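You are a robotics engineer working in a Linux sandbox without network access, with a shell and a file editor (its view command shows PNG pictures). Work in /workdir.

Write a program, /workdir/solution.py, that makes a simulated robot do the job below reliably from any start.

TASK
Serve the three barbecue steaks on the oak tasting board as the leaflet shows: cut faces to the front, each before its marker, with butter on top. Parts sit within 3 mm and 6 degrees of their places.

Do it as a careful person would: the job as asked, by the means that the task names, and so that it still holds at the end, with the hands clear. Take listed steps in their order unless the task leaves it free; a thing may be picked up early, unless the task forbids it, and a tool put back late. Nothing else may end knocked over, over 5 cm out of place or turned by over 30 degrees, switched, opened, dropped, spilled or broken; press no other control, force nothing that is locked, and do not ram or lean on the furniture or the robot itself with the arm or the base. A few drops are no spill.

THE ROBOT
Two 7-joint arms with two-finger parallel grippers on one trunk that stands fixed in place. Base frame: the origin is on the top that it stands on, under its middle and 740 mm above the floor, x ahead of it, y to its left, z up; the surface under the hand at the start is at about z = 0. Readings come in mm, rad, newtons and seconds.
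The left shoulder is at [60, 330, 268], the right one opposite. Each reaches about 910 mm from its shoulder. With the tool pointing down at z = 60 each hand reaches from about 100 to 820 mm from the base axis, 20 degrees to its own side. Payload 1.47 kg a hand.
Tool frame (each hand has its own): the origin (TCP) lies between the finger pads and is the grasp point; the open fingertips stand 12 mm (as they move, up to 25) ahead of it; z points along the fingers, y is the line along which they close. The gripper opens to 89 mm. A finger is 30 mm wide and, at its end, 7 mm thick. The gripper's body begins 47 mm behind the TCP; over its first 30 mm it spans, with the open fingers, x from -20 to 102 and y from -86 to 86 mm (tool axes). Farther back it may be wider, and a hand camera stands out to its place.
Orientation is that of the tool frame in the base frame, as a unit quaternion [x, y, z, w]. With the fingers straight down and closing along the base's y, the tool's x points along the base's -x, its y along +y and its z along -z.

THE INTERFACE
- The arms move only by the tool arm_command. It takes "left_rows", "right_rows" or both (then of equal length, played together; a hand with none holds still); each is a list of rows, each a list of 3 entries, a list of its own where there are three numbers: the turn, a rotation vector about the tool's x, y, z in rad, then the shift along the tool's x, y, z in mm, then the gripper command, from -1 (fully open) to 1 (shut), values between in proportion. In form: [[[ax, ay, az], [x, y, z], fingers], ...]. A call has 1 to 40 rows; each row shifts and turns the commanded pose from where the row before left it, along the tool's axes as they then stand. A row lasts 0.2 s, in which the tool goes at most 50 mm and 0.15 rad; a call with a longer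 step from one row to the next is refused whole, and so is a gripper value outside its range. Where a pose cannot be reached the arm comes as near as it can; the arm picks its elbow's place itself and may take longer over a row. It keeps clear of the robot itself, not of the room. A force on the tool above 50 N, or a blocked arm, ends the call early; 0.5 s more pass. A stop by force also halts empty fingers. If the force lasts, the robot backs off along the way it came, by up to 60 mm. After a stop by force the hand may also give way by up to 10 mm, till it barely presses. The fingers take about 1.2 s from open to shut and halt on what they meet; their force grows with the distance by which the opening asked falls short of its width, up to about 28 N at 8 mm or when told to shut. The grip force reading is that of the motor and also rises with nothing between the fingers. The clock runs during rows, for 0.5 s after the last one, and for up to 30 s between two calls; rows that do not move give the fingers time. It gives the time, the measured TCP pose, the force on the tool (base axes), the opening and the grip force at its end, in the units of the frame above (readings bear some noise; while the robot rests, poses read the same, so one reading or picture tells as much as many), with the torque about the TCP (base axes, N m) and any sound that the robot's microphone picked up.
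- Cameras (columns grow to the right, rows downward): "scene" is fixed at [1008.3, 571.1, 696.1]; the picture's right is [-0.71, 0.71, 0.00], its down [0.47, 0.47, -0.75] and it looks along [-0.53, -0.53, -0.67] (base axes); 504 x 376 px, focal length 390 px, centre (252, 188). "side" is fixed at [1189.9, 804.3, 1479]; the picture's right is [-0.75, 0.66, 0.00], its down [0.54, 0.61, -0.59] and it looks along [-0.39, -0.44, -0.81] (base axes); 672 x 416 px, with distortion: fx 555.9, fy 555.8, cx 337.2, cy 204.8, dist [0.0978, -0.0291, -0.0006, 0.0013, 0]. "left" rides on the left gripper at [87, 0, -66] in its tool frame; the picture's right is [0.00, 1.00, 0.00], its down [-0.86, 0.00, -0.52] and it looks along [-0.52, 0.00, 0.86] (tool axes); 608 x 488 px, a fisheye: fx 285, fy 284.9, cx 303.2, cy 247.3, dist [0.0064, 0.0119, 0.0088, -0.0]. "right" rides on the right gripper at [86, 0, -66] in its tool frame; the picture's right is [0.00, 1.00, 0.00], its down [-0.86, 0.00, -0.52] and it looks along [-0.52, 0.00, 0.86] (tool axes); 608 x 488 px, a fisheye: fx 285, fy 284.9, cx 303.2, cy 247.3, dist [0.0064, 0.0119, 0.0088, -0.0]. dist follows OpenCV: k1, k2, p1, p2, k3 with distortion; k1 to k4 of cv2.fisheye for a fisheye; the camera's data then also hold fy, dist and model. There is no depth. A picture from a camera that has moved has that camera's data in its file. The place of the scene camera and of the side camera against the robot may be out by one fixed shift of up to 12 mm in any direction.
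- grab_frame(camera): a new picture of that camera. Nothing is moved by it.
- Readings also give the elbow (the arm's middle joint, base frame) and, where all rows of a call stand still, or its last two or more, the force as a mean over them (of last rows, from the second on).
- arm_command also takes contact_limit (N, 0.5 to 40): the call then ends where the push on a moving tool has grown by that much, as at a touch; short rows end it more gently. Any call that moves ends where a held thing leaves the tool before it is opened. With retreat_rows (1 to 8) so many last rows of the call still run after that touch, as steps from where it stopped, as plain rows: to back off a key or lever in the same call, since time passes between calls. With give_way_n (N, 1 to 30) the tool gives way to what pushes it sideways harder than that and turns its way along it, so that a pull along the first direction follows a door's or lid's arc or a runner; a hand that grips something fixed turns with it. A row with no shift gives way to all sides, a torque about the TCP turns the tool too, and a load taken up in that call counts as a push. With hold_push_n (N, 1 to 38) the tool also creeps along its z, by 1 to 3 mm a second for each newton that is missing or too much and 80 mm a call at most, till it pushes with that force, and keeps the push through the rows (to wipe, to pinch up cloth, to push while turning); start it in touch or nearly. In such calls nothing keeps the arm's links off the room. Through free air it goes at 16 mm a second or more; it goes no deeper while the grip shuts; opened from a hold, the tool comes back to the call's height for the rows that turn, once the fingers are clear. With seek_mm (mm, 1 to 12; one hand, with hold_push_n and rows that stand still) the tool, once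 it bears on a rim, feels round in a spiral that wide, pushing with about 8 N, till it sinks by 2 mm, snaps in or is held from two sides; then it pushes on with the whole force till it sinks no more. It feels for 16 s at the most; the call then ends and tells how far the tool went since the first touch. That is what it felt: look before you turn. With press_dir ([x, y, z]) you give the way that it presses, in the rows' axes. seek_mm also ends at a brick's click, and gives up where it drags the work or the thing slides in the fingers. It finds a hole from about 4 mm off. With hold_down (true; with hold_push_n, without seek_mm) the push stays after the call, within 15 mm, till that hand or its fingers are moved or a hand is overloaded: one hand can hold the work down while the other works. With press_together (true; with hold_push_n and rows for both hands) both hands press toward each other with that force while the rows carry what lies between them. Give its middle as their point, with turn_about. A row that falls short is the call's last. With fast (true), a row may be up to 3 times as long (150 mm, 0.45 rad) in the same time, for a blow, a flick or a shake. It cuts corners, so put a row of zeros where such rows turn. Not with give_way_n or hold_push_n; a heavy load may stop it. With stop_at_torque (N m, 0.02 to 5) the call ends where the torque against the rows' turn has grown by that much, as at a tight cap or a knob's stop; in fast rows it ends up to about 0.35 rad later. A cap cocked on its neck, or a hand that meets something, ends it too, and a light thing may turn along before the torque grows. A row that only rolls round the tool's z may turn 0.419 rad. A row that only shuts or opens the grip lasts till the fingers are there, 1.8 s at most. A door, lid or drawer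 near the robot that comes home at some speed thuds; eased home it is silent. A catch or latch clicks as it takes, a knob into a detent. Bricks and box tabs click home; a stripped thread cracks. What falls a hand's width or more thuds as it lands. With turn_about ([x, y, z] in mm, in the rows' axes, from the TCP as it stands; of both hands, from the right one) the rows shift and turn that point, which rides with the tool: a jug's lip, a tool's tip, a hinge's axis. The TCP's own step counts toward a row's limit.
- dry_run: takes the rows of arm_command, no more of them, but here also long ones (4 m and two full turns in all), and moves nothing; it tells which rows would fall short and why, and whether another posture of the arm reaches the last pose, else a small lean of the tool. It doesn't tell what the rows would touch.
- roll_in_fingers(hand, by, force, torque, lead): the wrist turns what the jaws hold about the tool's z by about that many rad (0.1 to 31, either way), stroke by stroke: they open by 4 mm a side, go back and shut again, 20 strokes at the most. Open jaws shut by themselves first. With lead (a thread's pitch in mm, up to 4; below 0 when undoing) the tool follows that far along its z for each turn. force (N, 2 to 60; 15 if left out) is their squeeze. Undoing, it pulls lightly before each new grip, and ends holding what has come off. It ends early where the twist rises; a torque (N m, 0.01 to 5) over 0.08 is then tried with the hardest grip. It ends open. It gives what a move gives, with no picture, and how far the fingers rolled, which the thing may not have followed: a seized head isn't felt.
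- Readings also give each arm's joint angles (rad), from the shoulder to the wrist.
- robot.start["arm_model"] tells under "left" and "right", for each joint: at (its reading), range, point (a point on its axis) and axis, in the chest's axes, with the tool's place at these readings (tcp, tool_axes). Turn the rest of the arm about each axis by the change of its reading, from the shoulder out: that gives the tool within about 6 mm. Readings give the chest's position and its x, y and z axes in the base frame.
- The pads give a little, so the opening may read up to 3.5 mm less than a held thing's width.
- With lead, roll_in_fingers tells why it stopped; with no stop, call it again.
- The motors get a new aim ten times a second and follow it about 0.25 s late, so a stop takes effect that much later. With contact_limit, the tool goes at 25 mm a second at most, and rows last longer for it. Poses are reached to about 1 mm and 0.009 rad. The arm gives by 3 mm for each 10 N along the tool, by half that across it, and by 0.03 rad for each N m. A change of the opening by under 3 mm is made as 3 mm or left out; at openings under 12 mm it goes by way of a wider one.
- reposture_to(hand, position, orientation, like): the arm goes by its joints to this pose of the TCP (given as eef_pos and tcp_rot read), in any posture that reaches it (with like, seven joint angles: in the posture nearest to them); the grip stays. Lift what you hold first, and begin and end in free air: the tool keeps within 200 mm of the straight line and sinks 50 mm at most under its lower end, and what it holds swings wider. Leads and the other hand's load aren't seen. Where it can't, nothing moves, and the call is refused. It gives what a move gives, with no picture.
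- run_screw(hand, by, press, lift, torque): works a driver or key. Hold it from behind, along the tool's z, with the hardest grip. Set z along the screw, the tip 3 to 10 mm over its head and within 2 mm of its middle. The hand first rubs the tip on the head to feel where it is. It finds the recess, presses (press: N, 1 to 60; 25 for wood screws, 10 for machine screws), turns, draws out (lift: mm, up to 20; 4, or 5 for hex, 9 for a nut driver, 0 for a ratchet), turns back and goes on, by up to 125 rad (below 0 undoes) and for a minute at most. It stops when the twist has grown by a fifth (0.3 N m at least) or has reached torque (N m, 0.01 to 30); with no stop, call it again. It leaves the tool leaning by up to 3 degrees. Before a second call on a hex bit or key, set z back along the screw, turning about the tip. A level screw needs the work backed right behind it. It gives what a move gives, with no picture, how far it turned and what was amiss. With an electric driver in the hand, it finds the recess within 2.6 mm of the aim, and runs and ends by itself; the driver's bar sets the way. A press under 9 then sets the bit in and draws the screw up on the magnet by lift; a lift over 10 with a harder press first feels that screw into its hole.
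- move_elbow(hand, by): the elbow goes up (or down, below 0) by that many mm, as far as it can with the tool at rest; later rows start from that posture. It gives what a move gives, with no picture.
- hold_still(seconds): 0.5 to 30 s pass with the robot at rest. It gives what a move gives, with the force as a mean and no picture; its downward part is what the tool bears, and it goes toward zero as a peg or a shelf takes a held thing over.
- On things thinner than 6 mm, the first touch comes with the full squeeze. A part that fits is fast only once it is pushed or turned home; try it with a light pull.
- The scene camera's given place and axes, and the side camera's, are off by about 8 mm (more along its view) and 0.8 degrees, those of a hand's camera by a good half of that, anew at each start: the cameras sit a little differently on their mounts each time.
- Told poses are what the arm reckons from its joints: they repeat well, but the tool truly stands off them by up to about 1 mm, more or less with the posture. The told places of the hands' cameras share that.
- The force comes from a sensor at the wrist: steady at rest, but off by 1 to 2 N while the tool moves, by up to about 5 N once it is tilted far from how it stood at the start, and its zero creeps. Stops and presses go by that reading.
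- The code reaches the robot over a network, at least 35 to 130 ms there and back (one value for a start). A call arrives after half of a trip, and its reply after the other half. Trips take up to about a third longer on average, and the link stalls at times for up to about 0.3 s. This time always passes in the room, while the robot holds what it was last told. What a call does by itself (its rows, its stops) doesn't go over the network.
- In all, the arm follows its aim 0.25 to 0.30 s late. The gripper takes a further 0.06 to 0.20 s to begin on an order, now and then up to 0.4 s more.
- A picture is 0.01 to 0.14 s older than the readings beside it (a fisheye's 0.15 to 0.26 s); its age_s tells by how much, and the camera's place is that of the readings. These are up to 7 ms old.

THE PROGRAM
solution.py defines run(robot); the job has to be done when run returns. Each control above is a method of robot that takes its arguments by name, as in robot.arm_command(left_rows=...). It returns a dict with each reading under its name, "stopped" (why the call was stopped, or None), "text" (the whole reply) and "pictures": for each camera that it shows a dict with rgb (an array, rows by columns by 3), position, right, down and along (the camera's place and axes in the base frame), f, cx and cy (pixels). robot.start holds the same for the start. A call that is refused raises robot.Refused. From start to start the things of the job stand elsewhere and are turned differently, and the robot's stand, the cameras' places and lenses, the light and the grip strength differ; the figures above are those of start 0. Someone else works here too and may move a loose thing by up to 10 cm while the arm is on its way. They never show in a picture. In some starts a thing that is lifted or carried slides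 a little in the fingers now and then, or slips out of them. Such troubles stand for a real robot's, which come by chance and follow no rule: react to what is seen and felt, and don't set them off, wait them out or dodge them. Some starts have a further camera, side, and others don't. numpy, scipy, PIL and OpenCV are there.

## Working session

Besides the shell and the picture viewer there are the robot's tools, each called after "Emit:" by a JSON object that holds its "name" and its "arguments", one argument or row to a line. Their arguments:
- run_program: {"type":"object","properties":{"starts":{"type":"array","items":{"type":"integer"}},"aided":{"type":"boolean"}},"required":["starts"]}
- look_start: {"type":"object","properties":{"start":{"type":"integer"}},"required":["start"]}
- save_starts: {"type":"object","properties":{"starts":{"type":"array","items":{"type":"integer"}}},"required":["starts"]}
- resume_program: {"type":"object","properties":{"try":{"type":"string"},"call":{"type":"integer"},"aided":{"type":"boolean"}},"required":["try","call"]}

Start 0 reads:
time_s: 0.0
left_eef_pos: [372.4, 275.3, 298.8]
left_tcp_rot: [0.0, 1.0, 0.0, 0.0]
left_wrist_force: [0.0, 0.0, 0.0]
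left_moment: [0.0, 0.0, 0.0]
left_opening: 88.9
left_finger_force: 0.1
left_joint angles: [0.866, -0.663, -0.517, 2.335, -0.314, 1.41, -2.646]
left_elbow: [-14.0, 457.1, 527.1]
right_eef_pos: [455.2, -84.2, 246.0]
right_tcp_rot: [0.001, 1.0, 0.0, 0.0]
right_wrist_force: [0.0, 0.0, 0.0]
right_moment: [0.0, 0.0, 0.0]
right_opening: 88.9
right_finger_force: 0.1
right_joint angles: [0.456, -0.024, 0.099, 2.018, 0.003, 1.148, -2.587]
right_elbow: [97.9, -305.1, 561.9]
chest position: [-0.1, 0.0, 268.0]
chest axes: [[1.0, -0.0002, 0.0], [0.0002, 1.0, 0.0], [0.0, 0.0, 1.0]]
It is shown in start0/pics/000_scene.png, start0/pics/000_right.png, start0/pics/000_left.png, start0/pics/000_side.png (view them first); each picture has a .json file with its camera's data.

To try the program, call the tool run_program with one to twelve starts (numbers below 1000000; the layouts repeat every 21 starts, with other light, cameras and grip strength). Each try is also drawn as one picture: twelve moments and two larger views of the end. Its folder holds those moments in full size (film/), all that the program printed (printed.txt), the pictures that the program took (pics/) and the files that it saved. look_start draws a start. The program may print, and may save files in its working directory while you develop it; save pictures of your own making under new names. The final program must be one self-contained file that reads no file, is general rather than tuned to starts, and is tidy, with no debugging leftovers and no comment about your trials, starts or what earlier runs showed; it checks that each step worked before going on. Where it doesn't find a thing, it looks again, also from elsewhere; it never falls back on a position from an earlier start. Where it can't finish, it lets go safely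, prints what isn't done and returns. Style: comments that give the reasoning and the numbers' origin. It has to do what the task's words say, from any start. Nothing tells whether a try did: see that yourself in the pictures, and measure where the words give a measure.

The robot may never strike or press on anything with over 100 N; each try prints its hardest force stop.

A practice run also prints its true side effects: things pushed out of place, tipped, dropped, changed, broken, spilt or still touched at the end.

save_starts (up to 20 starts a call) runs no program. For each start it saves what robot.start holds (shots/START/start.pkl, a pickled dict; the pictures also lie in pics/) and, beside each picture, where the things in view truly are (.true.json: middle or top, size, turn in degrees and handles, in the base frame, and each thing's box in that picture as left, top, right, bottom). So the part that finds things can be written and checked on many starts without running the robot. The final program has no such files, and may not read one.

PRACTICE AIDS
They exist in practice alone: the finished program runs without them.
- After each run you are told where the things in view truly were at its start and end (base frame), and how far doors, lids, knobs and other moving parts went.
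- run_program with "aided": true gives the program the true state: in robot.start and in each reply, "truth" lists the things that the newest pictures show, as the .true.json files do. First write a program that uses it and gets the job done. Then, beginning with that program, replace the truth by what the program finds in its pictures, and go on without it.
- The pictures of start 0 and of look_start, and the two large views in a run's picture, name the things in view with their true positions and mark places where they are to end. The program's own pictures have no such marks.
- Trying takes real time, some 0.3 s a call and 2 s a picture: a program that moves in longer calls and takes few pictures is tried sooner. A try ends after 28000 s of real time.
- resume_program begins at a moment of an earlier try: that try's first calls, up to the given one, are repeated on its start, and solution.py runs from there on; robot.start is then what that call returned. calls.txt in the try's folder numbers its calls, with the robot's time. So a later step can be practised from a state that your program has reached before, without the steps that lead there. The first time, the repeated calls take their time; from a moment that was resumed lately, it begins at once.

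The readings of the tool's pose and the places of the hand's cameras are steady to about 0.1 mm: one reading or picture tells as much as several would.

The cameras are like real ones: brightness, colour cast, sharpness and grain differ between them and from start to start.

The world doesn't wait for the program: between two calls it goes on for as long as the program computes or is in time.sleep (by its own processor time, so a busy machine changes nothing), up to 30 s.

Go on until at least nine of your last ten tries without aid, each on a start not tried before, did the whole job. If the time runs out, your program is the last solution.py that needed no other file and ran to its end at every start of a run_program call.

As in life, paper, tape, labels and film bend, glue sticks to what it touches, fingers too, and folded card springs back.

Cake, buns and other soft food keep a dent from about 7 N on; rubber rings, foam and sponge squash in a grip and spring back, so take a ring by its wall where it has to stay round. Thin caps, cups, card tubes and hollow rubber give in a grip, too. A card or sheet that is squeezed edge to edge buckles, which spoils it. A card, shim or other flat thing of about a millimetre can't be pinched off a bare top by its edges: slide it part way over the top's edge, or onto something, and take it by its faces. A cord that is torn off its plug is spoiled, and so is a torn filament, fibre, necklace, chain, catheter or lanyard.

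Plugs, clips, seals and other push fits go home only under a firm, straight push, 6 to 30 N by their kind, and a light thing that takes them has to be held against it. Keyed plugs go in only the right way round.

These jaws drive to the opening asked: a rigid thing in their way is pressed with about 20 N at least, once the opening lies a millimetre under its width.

```bash
cd /workdir; ls -laR . | head -50; for f in start0/pics/*.json; do echo $f; cat $f; echo; done; nproc; free -g; python3 -c "import cv2, numpy, scipy; print(cv2.__version__, numpy.__version__, scipy.__version__)"; pip list 2>/dev/null
```

```text
.:
total 16
drwxr-xr-x  4 agent agent 4096 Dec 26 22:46 .
drwxr-xr-x 22 root  root  4096 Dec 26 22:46 ..
drwxr-xr-x  2 agent agent 4096 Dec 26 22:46 pics
drwxr-xr-x  3 agent agent 4096 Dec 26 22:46 start0

./pics:
total 8
drwxr-xr-x 2 agent agent 4096 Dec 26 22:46 .
drwxr-xr-x 4 agent agent 4096 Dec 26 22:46 ..

./start0:
total 12
drwxr-xr-x 3 agent agent 4096 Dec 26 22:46 .
drwxr-xr-x 4 agent agent 4096 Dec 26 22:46 ..
drwxr-xr-x 2 agent agent 4096 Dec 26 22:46 pics

./start0/pics:
total 1588
drwxr-xr-x 2 agent agent   4096 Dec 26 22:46 .
drwxr-xr-x 3 agent agent   4096 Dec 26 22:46 ..
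-rw-r--r-- 1 agent agent    263 Jan  1  1970 000_left.json
-rw-r--r-- 1 agent agent 404050 Jan  1  1970 000_left.png
-rw-r--r-- 1 agent agent    266 Jan  1  1970 000_right.json
-rw-r--r-- 1 agent agent 459224 Jan  1  1970 000_right.png
-rw-r--r-- 1 agent agent    194 Jan  1  1970 000_scene.json
-rw-r--r-- 1 agent agent 339508 Jan  1  1970 000_scene.png
-rw-r--r-- 1 agent agent    276 Jan  1  1970 000_side.json
-rw-r--r-- 1 agent agent 393085 Jan  1  1970 000_side.png
start0/pics/000_left.json
{"position": [284.4, 275.7, 364.7], "right": [0.0006, 1.0, 0.0], "down": [0.8544, -0.0005, 0.5195], "along": [0.5195, -0.0003, -0.8544], "f": 285.0, "cx": 303.2, "cy": 247.3, "fy": 284.9, "dist": [0.0064, 0.0119, 0.0088, -0.0], "model": "fisheye", "age_s": 0.208}
start0/pics/000_right.json
{"position": [368.0, -83.9, 311.7], "right": [0.0025, 1.0, 0.0005], "down": [0.8551, -0.0024, 0.5184], "along": [0.5184, -0.0009, -0.8551], "f": 285.0, "cx": 303.2, "cy": 247.3, "fy": 284.9, "dist": [0.0064, 0.0119, 0.0088, -0.0], "model": "fisheye", "age_s": 0.208}
start0/pics/000_scene.json
{"position": [1008.3, 571.1, 696.1], "right": [-0.7052, 0.709, 0.0], "down": [0.4727, 0.4701, -0.7453], "along": [-0.5285, -0.5256, -0.6667], "f": 389.7, "cx": 252.0, "cy": 188.0, "age_s": 0.06}
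start0/pics/000_side.json
{"position": [1189.9, 804.3, 1479.0], "right": [-0.7507, 0.6607, 0.0], "down": [0.5354, 0.6083, -0.5859], "along": [-0.3871, -0.4398, -0.8104], "f": 555.9, "cx": 337.2, "cy": 204.8, "fy": 555.8, "dist": [0.0978, -0.0291, -0.0006, 0.0013, 0], "model": "radial", "age_s": 0.089}
2
               total        used        free      shared  buff/cache   available
Mem:               3           0           3           0           0           3
Swap:              0           0           0
4.12.0 2.3.5 1.16.1
```

View /workdir/start0/pics/000_scene.png

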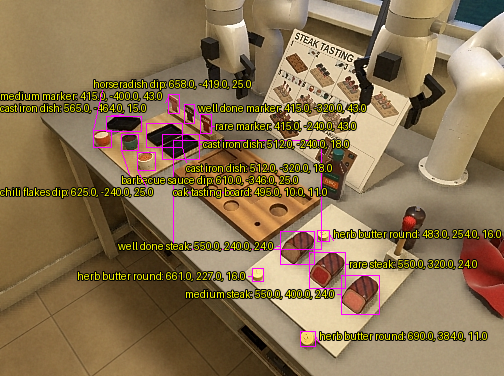

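View /workdir/start0/pics/000_right.png

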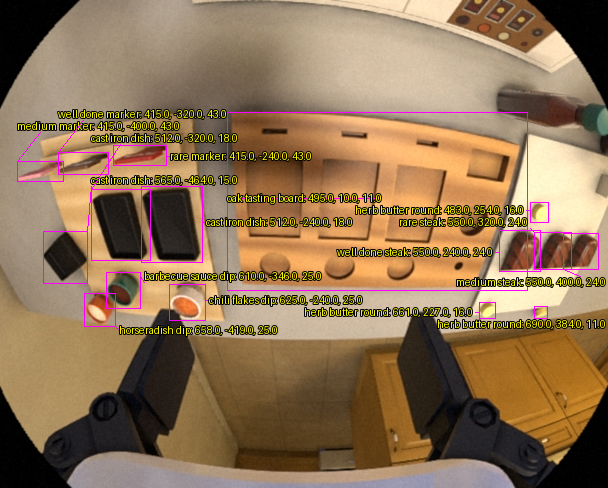

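View /workdir/start0/pics/000_left.png

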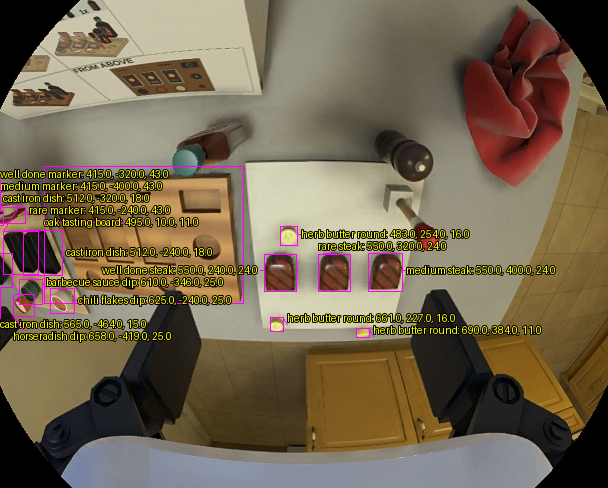

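View /workdir/start0/pics/000_side.png

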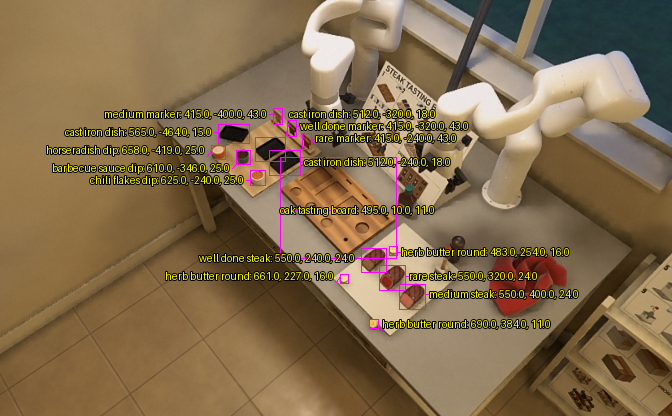

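Emit:
{"name": "save_starts", "arguments": {
  "starts": [0,1,2,3,4,5,6,7,8,9,10,11,12,13,14,15,16,17,18,19]
}}

```text
shots/0: start.pkl, pics/000_scene.true.json, pics/000_right.true.json, pics/000_left.true.json, pics/000_side.true.json
shots/1: start.pkl, pics/000_scene.true.json, pics/000_right.true.json, pics/000_left.true.json, pics/000_side.true.json
shots/2: start.pkl, pics/000_scene.true.json, pics/000_right.true.json, pics/000_left.true.json, pics/000_side.true.json
shots/3: start.pkl, pics/000_scene.true.json, pics/000_right.true.json, pics/000_left.true.json, pics/000_side.true.json
shots/4: start.pkl, pics/000_scene.true.json, pics/000_right.true.json, pics/000_left.true.json, pics/000_side.true.json
shots/5: start.pkl, pics/000_scene.true.json, pics/000_right.true.json, pics/000_left.true.json, pics/000_side.true.json
shots/6: start.pkl, pics/000_scene.true.json, pics/000_right.true.json, pics/000_left.true.json, pics/000_side.true.json
shots/7: start.pkl, pics/000_scene.true.json, pics/000_right.true.json, pics/000_left.true.json, pics/000_side.true.json
shots/8: start.pkl, pics/000_scene.true.json, pics/000_right.true.json, pics/000_left.true.json, pics/000_side.true.json
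shots/9: start.pkl, pics/000_scene.true.json, pics/000_right.true.json, pics/000_left.true.json, pics/000_side.true.json
shots/10: start.pkl, pics/000_scene.true.json, pics/000_right.true.json, pics/000_left.true.json, pics/000_side.true.json
shots/11: start.pkl, pics/000_scene.true.json, pics/000_right.true.json, pics/000_left.true.json, pics/000_side.true.json
shots/12: start.pkl, pics/000_scene.true.json, pics/000_right.true.json, pics/000_left.true.json, pics/000_side.true.json
shots/13: start.pkl, pics/000_scene.true.json, pics/000_right.true.json, pics/000_left.true.json, pics/000_side.true.json
shots/14: start.pkl, pics/000_scene.true.json, pics/000_right.true.json, pics/000_left.true.json, pics/000_side.true.json
shots/15: start.pkl, pics/000_scene.true.json, pics/000_right.true.json, pics/000_left.true.json, pics/000_side.true.json
shots/16: start.pkl, pics/000_scene.true.json, pics/000_right.true.json, pics/000_left.true.json, pics/000_side.true.json
shots/17: start.pkl, pics/000_scene.true.json, pics/000_right.true.json, pics/000_left.true.json, pics/000_side.true.json
shots/18: start.pkl, pics/000_scene.true.json, pics/000_right.true.json, pics/000_left.true.json, pics/000_side.true.json
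shots/19: start.pkl, pics/000_scene.true.json, pics/000_right.true.json, pics/000_left.true.json, pics/000_side.true.json
```

Emit:
{"name": "save_starts", "arguments": {
  "starts": [20]
}}

```text
shots/20: start.pkl, pics/000_scene.true.json, pics/000_right.true.json, pics/000_left.true.json, pics/000_side.true.json
```

```bash
cd /workdir; ls -R shots/0; python3 -c "
import pickle, json
s=pickle.load(open('shots/0/start.pkl','rb'))
for k,v in s.items():
    if k=='pictures':
        for c,p in v.items(): print(c,{a:(b if a!='rgb' else b.shape) for a,b in p.items()})
    else: print(k,v)
"; cat shots/0/pics/000_scene.true.json
```

```text
shots/0:
pics
start.pkl

shots/0/pics:
000_left.json
000_left.png
000_left.true.json
000_right.json
000_right.png
000_right.true.json
000_scene.json
000_scene.png
000_scene.true.json
000_side.json
000_side.png
000_side.true.json
stopped None
text time_s: 0.0
left_eef_pos: [372.4, 275.3, 298.8]
left_tcp_rot: [0.0, 1.0, 0.0, 0.0]
left_wrist_force: [0.0, 0.0, 0.0]
left_moment: [0.0, 0.0, 0.0]
left_opening: 88.9
left_finger_force: 0.1
left_joint angles: [0.866, -0.663, -0.517, 2.335, -0.314, 1.41, -2.646]
left_elbow: [-14.0, 457.1, 527.1]
right_eef_pos: [455.2, -84.2, 246.0]
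right_tcp_rot: [0.001, 1.0, 0.0, 0.0]
right_wrist_force: [0.0, 0.0, 0.0]
right_moment: [0.0, 0.0, 0.0]
right_opening: 88.9
right_finger_force: 0.1
right_joint angles: [0.456, -0.024, 0.099, 2.018, 0.003, 1.148, -2.587]
right_elbow: [97.9, -305.1, 561.9]
chest position: [-0.1, 0.0, 268.0]
chest axes: [[1.0, -0.0002, 0.0], [0.0002, 1.0, 0.0], [0.0, 0.0, 1.0]]
time_s 0.0
left_eef_pos [372.4, 275.3, 298.8]
left_tcp_rot [0.0, 1.0, 0.0, 0.0]
left_wrist_force [0.0, 0.0, 0.0]
left_moment [0.0, 0.0, 0.0]
left_opening 88.9
left_finger_force 0.1
left_joint angles [0.866, -0.663, -0.517, 2.335, -0.314, 1.41, -2.646]
left_elbow [-14.0, 457.1, 527.1]
right_eef_pos [455.2, -84.2, 246.0]
right_tcp_rot [0.001, 1.0, 0.0, 0.0]
right_wrist_force [0.0, 0.0, 0.0]
right_moment [0.0, 0.0, 0.0]
right_opening 88.9
right_finger_force 0.1
right_joint angles [0.456, -0.024, 0.099, 2.018, 0.003, 1.148, -2.587]
right_elbow [97.9, -305.1, 561.9]
chest position [-0.1, 0.0, 268.0]
chest axes [[1.0, -0.0002, 0.0], [0.0002, 1.0, 0.0], [0.0, 0.0, 1.0]]
scene {'position': array([1008.3,  571.1,  696.1]), 'right': array([-0.7052,  0.709 ,  0.    ]), 'down': array([ 0.4727,  0.4701, -0.7453]), 'along': array([-0.5285, -0.5256, -0.6667]), 'f': 389.7, 'cx': 252.0, 'cy': 188.0, 'age_s': 0.06, 'rgb': (376, 504, 3)}
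right {'position': array([368. , -83.9, 311.7]), 'right': array([2.5e-03, 1.0e+00, 5.0e-04]), 'down': array([ 0.8551, -0.0024,  0.5184]), 'along': array([ 0.5184, -0.0009, -0.8551]), 'f': 285.0, 'cx': 303.2, 'cy': 247.3, 'fy': 284.9, 'dist': array([ 0.0064,  0.0119,  0.0088, -0.    ]), 'model': 'fisheye', 'age_s': 0.208, 'rgb': (488, 608, 3)}
left {'position': array([284.4, 275.7, 364.7]), 'right': array([6.e-04, 1.e+00, 0.e+00]), 'down': array([ 8.544e-01, -5.000e-04,  5.195e-01]), 'along': array([ 5.195e-01, -3.000e-04, -8.544e-01]), 'f': 285.0, 'cx': 303.2, 'cy': 247.3, 'fy': 284.9, 'dist': array([ 0.0064,  0.0119,  0.0088, -0.    ]), 'model': 'fisheye', 'age_s': 0.208, 'rgb': (488, 608, 3)}
side {'position': array([1189.9,  804.3, 1479. ]), 'right': array([-0.7507,  0.6607,  0.    ]), 'down': array([ 0.5354,  0.6083, -0.5859]), 'along': array([-0.3871, -0.4398, -0.8104]), 'f': 555.9, 'cx': 337.2, 'cy': 204.8, 'fy': 555.8, 'dist': array([ 0.0978, -0.0291, -0.0006,  0.0013,  0.    ]), 'model': 'radial', 'age_s': 0.089, 'rgb': (416, 672, 3)}
arm_model {'left': {'at': [0.86499, -0.66392, -0.51644, 2.33543, -0.31364, 1.41075, -2.64522], 'range': [[-3.05433, 3.05433], [-2.02458, 2.05949], [-3.05433, 3.05433], [-0.05236, 3.15905], [-3.05433, 3.05433], [-1.65806, 3.10669], [-3.05433, 3.05433]], 'point': [[60.0, 330.0, 0.0], [60.0, 330.0, 0.0], [-57.1, 467.4, 230.8], [-14.0, 456.9, 258.9], [305.1, 311.4, 277.4], [305.1, 311.4, 277.4], [372.0, 275.3, 180.4]], 'axis': [[0.0, 0.0, -1.0], [0.7611, 0.6486, 0.0], [0.3996, -0.469, -0.7876], [0.4095, 0.86, -0.3043], [-0.8685, 0.4697, 0.1586], [0.4758, 0.8796, 0.0004], [-0.0008, 0.0, 1.0]], 'slides': [False, False, False, False, False, False, False], 'tcp': [372.1, 275.3, 30.7], 'tool_axes': [[-1.0, -0.0005, -0.0008], [-0.0005, 1.0, 0.0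], [0.0008, 0.0, -1.0]]}, 'right': {'at': [0.45536, -0.02443, 0.10001, 2.0169, 0.00332, 1.14895, -2.58605], 'range': [[-3.05433, 3.05433], [-2.02458, 2.05949], [-3.05433, 3.05433], [-0.05236, 3.15905], [-3.05433, 3.05433], [-1.65806, 3.10669], [-3.05433, 3.05433]], 'point': [[60.0, -330.0, 0.0], [60.0, -330.0, 0.0], [53.6, -333.1, 292.9], [98.2, -305.5, 294.2], [390.8, -124.1, 224.7], [390.8, -124.1, 224.7], [455.4, -84.1, 127.7]], 'axis': [[0.0, 0.0, 1.0], [-0.4398, 0.8981, 0.0], [-0.0219, -0.0107, 0.9997], [-0.5272, 0.8497, -0.0024], [0.7758, 0.4802, -0.4094], [-0.5261, 0.8504, 0.0006], [-0.0002, 0.0005, -1.0]], 'slides': [False, False, False, False, False, False, False], 'tcp': [455.3, -84.0, -22.1], 'tool_axes': [[-1.0, 0.0016, 0.0002], [0.0016, 1.0, 0.0005], [-0.0002, 0.0005, -1.0]]}}
{"time_s": 0.0, "things": [{"name": "oak tasting board", "centre": [495.0, 10.0, 11.0], "size": [330.0, 210.0, 22.0], "yaw": 88.0, "tilt": 0, "foot_top_z": [0.0, 22.0], "box": [173, 140, 321, 249]}, {"name": "cast iron dish", "centre": [565.0, -464.0, 15.0], "size": [58.0, 92.0, 18.0], "yaw": 27.0, "tilt": 7, "foot_top_z": [0.0, 31.0], "box": [106, 116, 141, 131]}, {"name": "rare steak", "centre": [550.0, 320.0, 24.0], "size": [44.0, 73.0, 29.0], "yaw": 90.0, "tilt": 0, "foot_top_z": [9.0, 38.0], "box": [309, 252, 345, 288]}, {"name": "herb butter round", "centre": [661.0, 227.0, 16.0], "size": [24.0, 24.0, 13.0], "yaw": 126.0, "tilt": 0, "foot_top_z": [9.0, 22.0], "box": [252, 268, 263, 281]}, {"name": "rare marker", "centre": [415.0, -240.0, 43.0], "size": [46.0, 4.0, 64.0], "yaw": 90.0, "tilt": 0, "foot_top_z": [11.0, 75.0], "box": [200, 114, 211, 133]}, {"name": "barbecue sauce dip", "centre": [610.0, -346.0, 25.0], "size": [44.0, 44.0, 32.0], "yaw": -172.0, "tilt": 0, "foot_top_z":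 [9.0, 41.0], "box": [121, 134, 138, 150]}, {"name": "cast iron dish", "centre": [512.0, -320.0, 18.0], "size": [58.0, 92.0, 18.0], "yaw": 90.0, "tilt": 0, "foot_top_z": [9.0, 27.0], "box": [146, 123, 182, 147]}, {"name": "medium steak", "centre": [550.0, 400.0, 24.0], "size": [44.0, 73.0, 29.0], "yaw": 90.0, "tilt": 0, "foot_top_z": [9.0, 38.0], "box": [341, 275, 379, 314]}, {"name": "herb butter round", "centre": [483.0, 254.0, 16.0], "size": [24.0, 24.0, 13.0], "yaw": 158.0, "tilt": 0, "foot_top_z": [9.0, 22.0], "box": [317, 230, 329, 241]}, {"name": "medium marker", "centre": [415.0, -400.0, 43.0], "size": [46.0, 4.0, 64.0], "yaw": 90.0, "tilt": 0, "foot_top_z": [11.0, 75.0], "box": [168, 94, 179, 113]}, {"name": "chili flakes dip", "centre": [625.0, -240.0, 25.0], "size": [44.0, 44.0, 32.0], "yaw": 90.0, "tilt": 0, "foot_top_z": [9.0, 41.0], "box": [137, 152, 155, 170]}, {"name": "cast iron dish", "centre": [512.0, -240.0, 18.0], "size": [58.0, 92.0, 18.0], "yaw": 90.0, "tilt": 0, "foot_top_z": [9.0, 27.0], "box": [162, 134, 199, 159]}, {"name": "well done steak", "centre": [550.0, 240.0, 24.0], "size": [44.0, 73.0, 29.0], "yaw": 90.0, "tilt": 0, "foot_top_z": [9.0, 38.0], "box": [280, 231, 314, 264]}, {"name": "herb butter round", "centre": [690.0, 384.0, 11.0], "size": [24.0, 24.0, 13.0], "yaw": -109.0, "tilt": 29, "foot_top_z": [-2.0, 24.0], "box": [300, 331, 315, 346]}, {"name": "well done marker", "centre": [415.0, -320.0, 43.0], "size": [46.0, 4.0, 64.0], "yaw": 90.0, "tilt": 0, "foot_top_z": [11.0, 75.0], "box": [184, 104, 194, 123]}, {"name": "horseradish dip", "centre": [658.0, -419.0, 25.0], "size": [44.0, 44.0, 32.0], "yaw": 63.0, "tilt": 0, "foot_top_z": [9.0, 41.0], "box": [93, 130, 111, 147]}]}
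```

```bash
cd /workdir; mkdir -p v; python3 -c "
import cv2, numpy as np
im=cv2.imread('shots/0/pics/000_scene.png')
cv2.imwrite('v/a.png',cv2.resize(im,None,fx=3,fy=3,interpolation=cv2.INTER_CUBIC))
im=cv2.imread('shots/0/pics/000_left.png')
cv2.imwrite('v/b.png',cv2.resize(im,None,fx=2.5,fy=2.5,interpolation=cv2.INTER_CUBIC))
im=cv2.imread('shots/0/pics/000_right.png')
cv2.imwrite('v/c.png',cv2.resize(im,None,fx=2.5,fy=2.5,interpolation=cv2.INTER_CUBIC))
"
python3 -c "
import json,glob
for s in range(21):
    d={}
    for f in glob.glob(f'shots/{s}/pics/*.true.json'):
        for t in json.load(open(f))['things']:
            d[(t['name'],tuple(t['centre']))]=t
    print('---',s, sorted(x.split('_')[-1] for x in glob.glob(f'shots/{s}/pics/*.png')))
    for k in sorted(d):
        t=d[k]; print('  ',t['name'],t['centre'],t['size'],t['yaw'],t['tilt'],t['foot_top_z'],{a:b for a,b in t.items() if a not in ('name','centre','size','yaw','tilt','foot_top_z','box')} or '')
" > v/truth.txt; head -120 v/truth.txt
```

```text
--- 0 ['left.png', 'right.png', 'scene.png', 'side.png']
   barbecue sauce dip [610.0, -346.0, 25.0] [44.0, 44.0, 32.0] -172.0 0 [9.0, 41.0] 
   cast iron dish [512.0, -320.0, 18.0] [58.0, 92.0, 18.0] 90.0 0 [9.0, 27.0] 
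   cast iron dish [512.0, -240.0, 18.0] [58.0, 92.0, 18.0] 90.0 0 [9.0, 27.0] 
   cast iron dish [565.0, -464.0, 15.0] [58.0, 92.0, 18.0] 27.0 7 [0.0, 31.0] 
   chili flakes dip [625.0, -240.0, 25.0] [44.0, 44.0, 32.0] 90.0 0 [9.0, 41.0] 
   herb butter round [483.0, 254.0, 16.0] [24.0, 24.0, 13.0] 158.0 0 [9.0, 22.0] 
   herb butter round [661.0, 227.0, 16.0] [24.0, 24.0, 13.0] 126.0 0 [9.0, 22.0] 
   herb butter round [690.0, 384.0, 11.0] [24.0, 24.0, 13.0] -109.0 29 [-2.0, 24.0] 
   horseradish dip [658.0, -419.0, 25.0] [44.0, 44.0, 32.0] 63.0 0 [9.0, 41.0] 
   medium marker [415.0, -400.0, 43.0] [46.0, 4.0, 64.0] 90.0 0 [11.0, 75.0] 
   medium steak [550.0, 400.0, 24.0] [44.0, 73.0, 29.0] 90.0 0 [9.0, 38.0] 
   oak tasting board [495.0, 10.0, 11.0] [330.0, 210.0, 22.0] 88.0 0 [0.0, 22.0] 
   rare marker [415.0, -240.0, 43.0] [46.0, 4.0, 64.0] 90.0 0 [11.0, 75.0] 
   rare steak [550.0, 320.0, 24.0] [44.0, 73.0, 29.0] 90.0 0 [9.0, 38.0] 
   well done marker [415.0, -320.0, 43.0] [46.0, 4.0, 64.0] 90.0 0 [11.0, 75.0] 
   well done steak [550.0, 240.0, 24.0] [44.0, 73.0, 29.0] 90.0 0 [9.0, 38.0] 
--- 1 ['left.png', 'right.png', 'scene.png', 'side.png']
   barbecue sauce dip [628.0, -327.0, 25.0] [44.0, 44.0, 32.0] 90.0 0 [9.0, 41.0] 
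   cast iron dish [514.0, -248.0, 18.0] [58.0, 92.0, 18.0] 90.0 0 [9.0, 27.0] 
   cast iron dish [515.0, -328.0, 18.0] [58.0, 92.0, 18.0] 90.0 0 [9.0, 27.0] 
   cast iron dish [517.0, -447.0, 18.0] [58.0, 92.0, 18.0] 161.0 0 [9.0, 27.0] 
   chili flakes dip [627.0, -247.0, 25.0] [44.0, 44.0, 32.0] 90.0 0 [9.0, 41.0] 
   herb butter round [354.0, 398.0, 7.0] [24.0, 24.0, 13.0] 84.0 0 [0.0, 13.0] 
   herb butter round [650.0, 265.0, 16.0] [24.0, 24.0, 13.0] 15.0 0 [9.0, 22.0] 
   herb butter round [659.0, 446.0, 12.0] [24.0, 24.0, 13.0] 98.0 43 [-2.0, 26.0] 
   horseradish dip [682.0, -405.0, 25.0] [44.0, 44.0, 32.0] -25.0 0 [9.0, 41.0] 
   medium marker [418.0, -408.0, 43.0] [46.0, 4.0, 64.0] 90.0 0 [11.0, 75.0] 
   medium steak [550.0, 400.0, 24.0] [44.0, 73.0, 29.0] 90.0 0 [9.0, 38.0] 
   oak tasting board [514.0, 38.0, 11.0] [330.0, 210.0, 22.0] -14.0 0 [0.0, 22.0] 
   rare marker [417.0, -248.0, 43.0] [46.0, 4.0, 64.0] 90.0 0 [11.0, 75.0] 
   rare steak [550.0, 320.0, 24.0] [44.0, 73.0, 29.0] 90.0 0 [9.0, 38.0] 
   well done marker [418.0, -328.0, 43.0] [46.0, 4.0, 64.0] 90.0 0 [11.0, 75.0] 
   well done steak [550.0, 240.0, 24.0] [44.0, 73.0, 29.0] 90.0 0 [9.0, 38.0] 
--- 2 ['left.png', 'right.png', 'scene.png', 'side.png']
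   barbecue sauce dip [643.0, -322.0, 25.0] [44.0, 44.0, 32.0] 65.0 0 [9.0, 41.0] 
   cast iron dish [498.0, -438.0, 18.0] [58.0, 92.0, 18.0] -109.0 0 [9.0, 27.0] 
   cast iron dish [515.0, -322.0, 18.0] [58.0, 92.0, 18.0] 86.0 0 [9.0, 27.0] 
   cast iron dish [521.0, -242.0, 18.0] [58.0, 92.0, 18.0] 86.0 0 [9.0, 27.0] 
   chili flakes dip [634.0, -251.0, 25.0] [44.0, 44.0, 32.0] 86.0 0 [9.0, 41.0] 
   herb butter round [484.0, 231.0, 16.0] [24.0, 24.0, 13.0] -31.0 0 [9.0, 22.0] 
   herb butter round [621.0, 298.0, 16.0] [24.0, 24.0, 13.0] 163.0 0 [9.0, 22.0] 
   herb butter round [692.0, 330.0, 12.0] [24.0, 24.0, 13.0] -46.0 35 [-3.0, 27.0] 
   horseradish dip [692.0, -409.0, 21.0] [44.0, 44.0, 32.0] 180.0 21 [-2.0, 44.0] 
   medium marker [413.0, -395.0, 43.0] [46.0, 4.0, 64.0] 86.0 0 [11.0, 75.0] 
   medium steak [558.0, 408.0, 24.0] [44.0, 73.0, 29.0] 152.0 0 [9.0, 38.0] 
   oak tasting board [476.0, -4.0, 11.0] [330.0, 210.0, 22.0] 92.0 0 [0.0, 22.0] 
   rare marker [424.0, -235.0, 43.0] [46.0, 4.0, 64.0] 86.0 0 [11.0, 75.0] 
   rare steak [555.0, 320.0, 24.0] [44.0, 73.0, 29.0] 93.0 0 [9.0, 38.0] 
   well done marker [419.0, -315.0, 43.0] [46.0, 4.0, 64.0] 86.0 0 [11.0, 75.0] 
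   well done steak [560.0, 240.0, 24.0] [44.0, 73.0, 29.0] 93.0 0 [9.0, 38.0] 
--- 3 ['left.png', 'right.png', 'scene.png', 'side.png']
   barbecue sauce dip [625.0, -320.0, 25.0] [44.0, 44.0, 32.0] 90.0 0 [9.0, 41.0] 
   cast iron dish [512.0, -320.0, 18.0] [58.0, 92.0, 18.0] 90.0 0 [9.0, 27.0] 
   cast iron dish [512.0, -240.0, 18.0] [58.0, 92.0, 18.0] 90.0 0 [9.0, 27.0] 
   cast iron dish [572.0, -407.0, 18.0] [58.0, 92.0, 18.0] 76.0 0 [9.0, 27.0] 
   chili flakes dip [600.0, -248.0, 25.0] [44.0, 44.0, 32.0] 105.0 0 [9.0, 41.0] 
   herb butter round [354.0, 332.0, 7.0] [24.0, 24.0, 13.0] -44.0 0 [0.0, 13.0] 
   herb butter round [673.0, 220.0, 16.0] [24.0, 24.0, 13.0] 119.0 0 [9.0, 22.0] 
   herb butter round [677.0, 357.0, 16.0] [24.0, 24.0, 13.0] 31.0 0 [9.0, 22.0] 
   horseradish dip [675.0, -475.0, 16.0] [44.0, 44.0, 32.0] 70.0 0 [0.0, 32.0] 
   medium marker [415.0, -400.0, 43.0] [46.0, 4.0, 64.0] 90.0 0 [11.0, 75.0] 
   medium steak [559.0, 400.0, 24.0] [44.0, 73.0, 29.0] 92.0 0 [9.0, 38.0] 
   oak tasting board [532.0, -5.0, 11.0] [330.0, 210.0, 22.0] 97.0 0 [0.0, 22.0] 
   rare marker [415.0, -240.0, 43.0] [46.0, 4.0, 64.0] 90.0 0 [11.0, 75.0] 
   rare steak [562.0, 321.0, 24.0] [44.0, 73.0, 29.0] 92.0 0 [9.0, 38.0] 
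   well done marker [415.0, -320.0, 43.0] [46.0, 4.0, 64.0] 90.0 0 [11.0, 75.0] 
   well done steak [565.0, 241.0, 24.0] [44.0, 73.0, 29.0] 92.0 0 [9.0, 38.0] 
--- 4 ['left.png', 'right.png', 'scene.png', 'side.png']
   barbecue sauce dip [625.0, -320.0, 25.0] [44.0, 44.0, 32.0] 90.0 0 [9.0, 41.0] 
   cast iron dish [508.0, -420.0, 18.0] [58.0, 92.0, 18.0] 171.0 0 [9.0, 27.0] 
   cast iron dish [512.0, -320.0, 18.0] [58.0, 92.0, 18.0] 90.0 0 [9.0, 27.0] 
   cast iron dish [512.0, -240.0, 18.0] [58.0, 92.0, 18.0] 90.0 0 [9.0, 27.0] 
   chili flakes dip [625.0, -240.0, 25.0] [44.0, 44.0, 32.0] 90.0 0 [9.0, 41.0] 
   herb butter round [465.0, 393.0, 16.0] [24.0, 24.0, 13.0] -82.0 0 [9.0, 22.0] 
   herb butter round [638.0, 356.0, 16.0] [24.0, 24.0, 13.0] -14.0 0 [9.0, 22.0] 
   herb butter round [671.0, 232.0, 16.0] [24.0, 24.0, 13.0] -19.0 0 [9.0, 22.0] 
   horseradish dip [668.0, -477.0, 16.0] [44.0, 44.0, 32.0] 126.0 0 [0.0, 32.0] 
   medium marker [415.0, -400.0, 43.0] [46.0, 4.0, 64.0] 90.0 0 [11.0, 75.0] 
   medium steak [550.0, 400.0, 24.0] [44.0, 73.0, 29.0] 90.0 0 [9.0, 38.0] 
   oak tasting board [476.0, -13.0, 11.0] [330.0, 210.0, 22.0] 94.0 0 [0.0, 22.0] 
   rare marker [415.0, -240.0, 43.0] [46.0, 4.0, 64.0] 90.0 0 [11.0, 75.0] 
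   rare steak [550.0, 320.0, 24.0] [44.0, 73.0, 29.0] 90.0 0 [9.0, 38.0] 
   well done marker [415.0, -320.0, 43.0] [46.0, 4.0, 64.0] 90.0 0 [11.0, 75.0] 
   well done steak [550.0, 240.0, 24.0] [44.0, 73.0, 29.0] 90.0 0 [9.0, 38.0] 
--- 5 ['left.png', 'right.png', 'scene.png', 'side.png']
   barbecue sauce dip [615.0, -409.0, 25.0] [44.0, 44.0, 32.0] 61.0 0 [9.0, 41.0] 
   cast iron dish [520.0, -340.0, 18.0] [58.0, 92.0, 18.0] 91.0 0 [9.0, 27.0] 
   cast iron dish [521.0, -420.0, 18.0] [58.0, 92.0, 18.0] 91.0 0 [9.0, 27.0] 
   cast iron dish [559.0, -546.0, 17.0] [58.0, 92.0, 18.0] -16.0 9 [0.0, 34.0] 
   chili flakes dip [633.0, -338.0, 25.0] [44.0, 44.0, 32.0] 91.0 0 [9.0, 41.0] 
   herb butter round [660.0, 293.0, 16.0] [24.0, 24.0, 13.0] 159.0 0 [9.0, 22.0] 
   herb butter round [664.0, 142.0, 16.0] [24.0, 24.0, 13.0] 107.0 0 [9.0, 22.0] 
   herb butter round [686.0, 205.0, 12.0] [24.0, 24.0, 13.0] 10.0 43 [-2.0, 26.0] 
   horseradish dip [673.0, -512.0, 25.0] [44.0, 44.0, 32.0] -35.0 0 [9.0, 41.0] 
   medium marker [425.0, -501.0, 43.0] [46.0, 4.0, 64.0] 91.0 0 [11.0, 75.0] 
   medium steak [550.0, 300.0, 24.0] [44.0, 73.0, 29.0] 90.0 0 [9.0, 38.0] 
   oak tasting board [536.0, -90.0, 11.0] [330.0, 210.0, 22.0] 91.0 0 [0.0, 22.0] 
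   rare marker [423.0, -341.0, 43.0] [46.0, 4.0, 64.0] 91.0 0 [11.0, 75.0] 
   rare steak [550.0, 220.0, 24.0] [44.0, 73.0, 29.0] 90.0 0 [9.0, 38.0] 
   well done marker [424.0, -421.0, 43.0] [46.0, 4.0, 64.0] 91.0 0 [11.0, 75.0] 
   well done steak [550.0, 140.0, 24.0] [44.0, 73.0, 29.0] 90.0 0 [9.0, 38.0] 
--- 6 ['left.png', 'right.png', 'scene.png', 'side.png']
   barbecue sauce dip [613.0, -348.0, 25.0] [44.0, 44.0, 32.0] 15.0 0 [9.0, 41.0] 
   cast iron dish [499.0, -478.0, 14.0] [58.0, 92.0, 18.0] 141.0 6 [0.0, 29.0] 
   cast iron dish [512.0, -320.0, 18.0] [58.0, 92.0, 18.0] 90.0 0 [9.0, 27.0] 
   cast iron dish [512.0, -240.0, 18.0] [58.0, 92.0, 18.0] 90.0 0 [9.0, 27.0] 
   chili flakes dip [625.0, -240.0, 25.0] [44.0, 44.0, 32.0] 90.0 0 [9.0, 41.0] 
   herb butter round [590.0, 249.0, 16.0] [24.0, 24.0, 13.0] -141.0 0 [9.0, 22.0] 
   herb butter round [635.0, 372.0, 16.0] [24.0, 24.0, 13.0] 118.0 0 [9.0, 22.0] 
   herb butter round [673.0, 185.0, 12.0] [24.0, 24.0, 13.0] 2.0 91 [-5.0, 29.0] 
   horseradish dip [658.0, -410.0, 25.0] [44.0, 44.0, 32.0] -2.0 0 [9.0, 41.0] 
   medium marker [415.0, -400.0, 43.0] [46.0, 4.0, 64.0] 90.0 0 [11.0, 75.0] 
   medium steak [550.0, 400.0, 24.0] [44.0, 73.0, 29.0] 90.0 0 [9.0, 38.0] 
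   oak tasting board [536.0, -14.0, 11.0] [330.0, 210.0, 22.0] 90.0 0 [0.0, 22.0] 
   rare marker [415.0, -240.0, 43.0] [46.0, 4.0, 64.0] 90.0 0 [11.0, 75.0] 
   rare steak [550.0, 320.0, 24.0] [44.0, 73.0, 29.0] 90.0 0 [9.0, 38.0] 
   well done marker [415.0, -320.0, 43.0] [46.0, 4.0, 64.0] 90.0 0 [11.0, 75.0] 
   well done steak [523.0, 240.0, 24.0] [44.0, 73.0, 29.0] 9.0 0 [9.0, 38.0] 
--- 7 ['left.png', 'right.png', 'scene.png', 'side.png']
```

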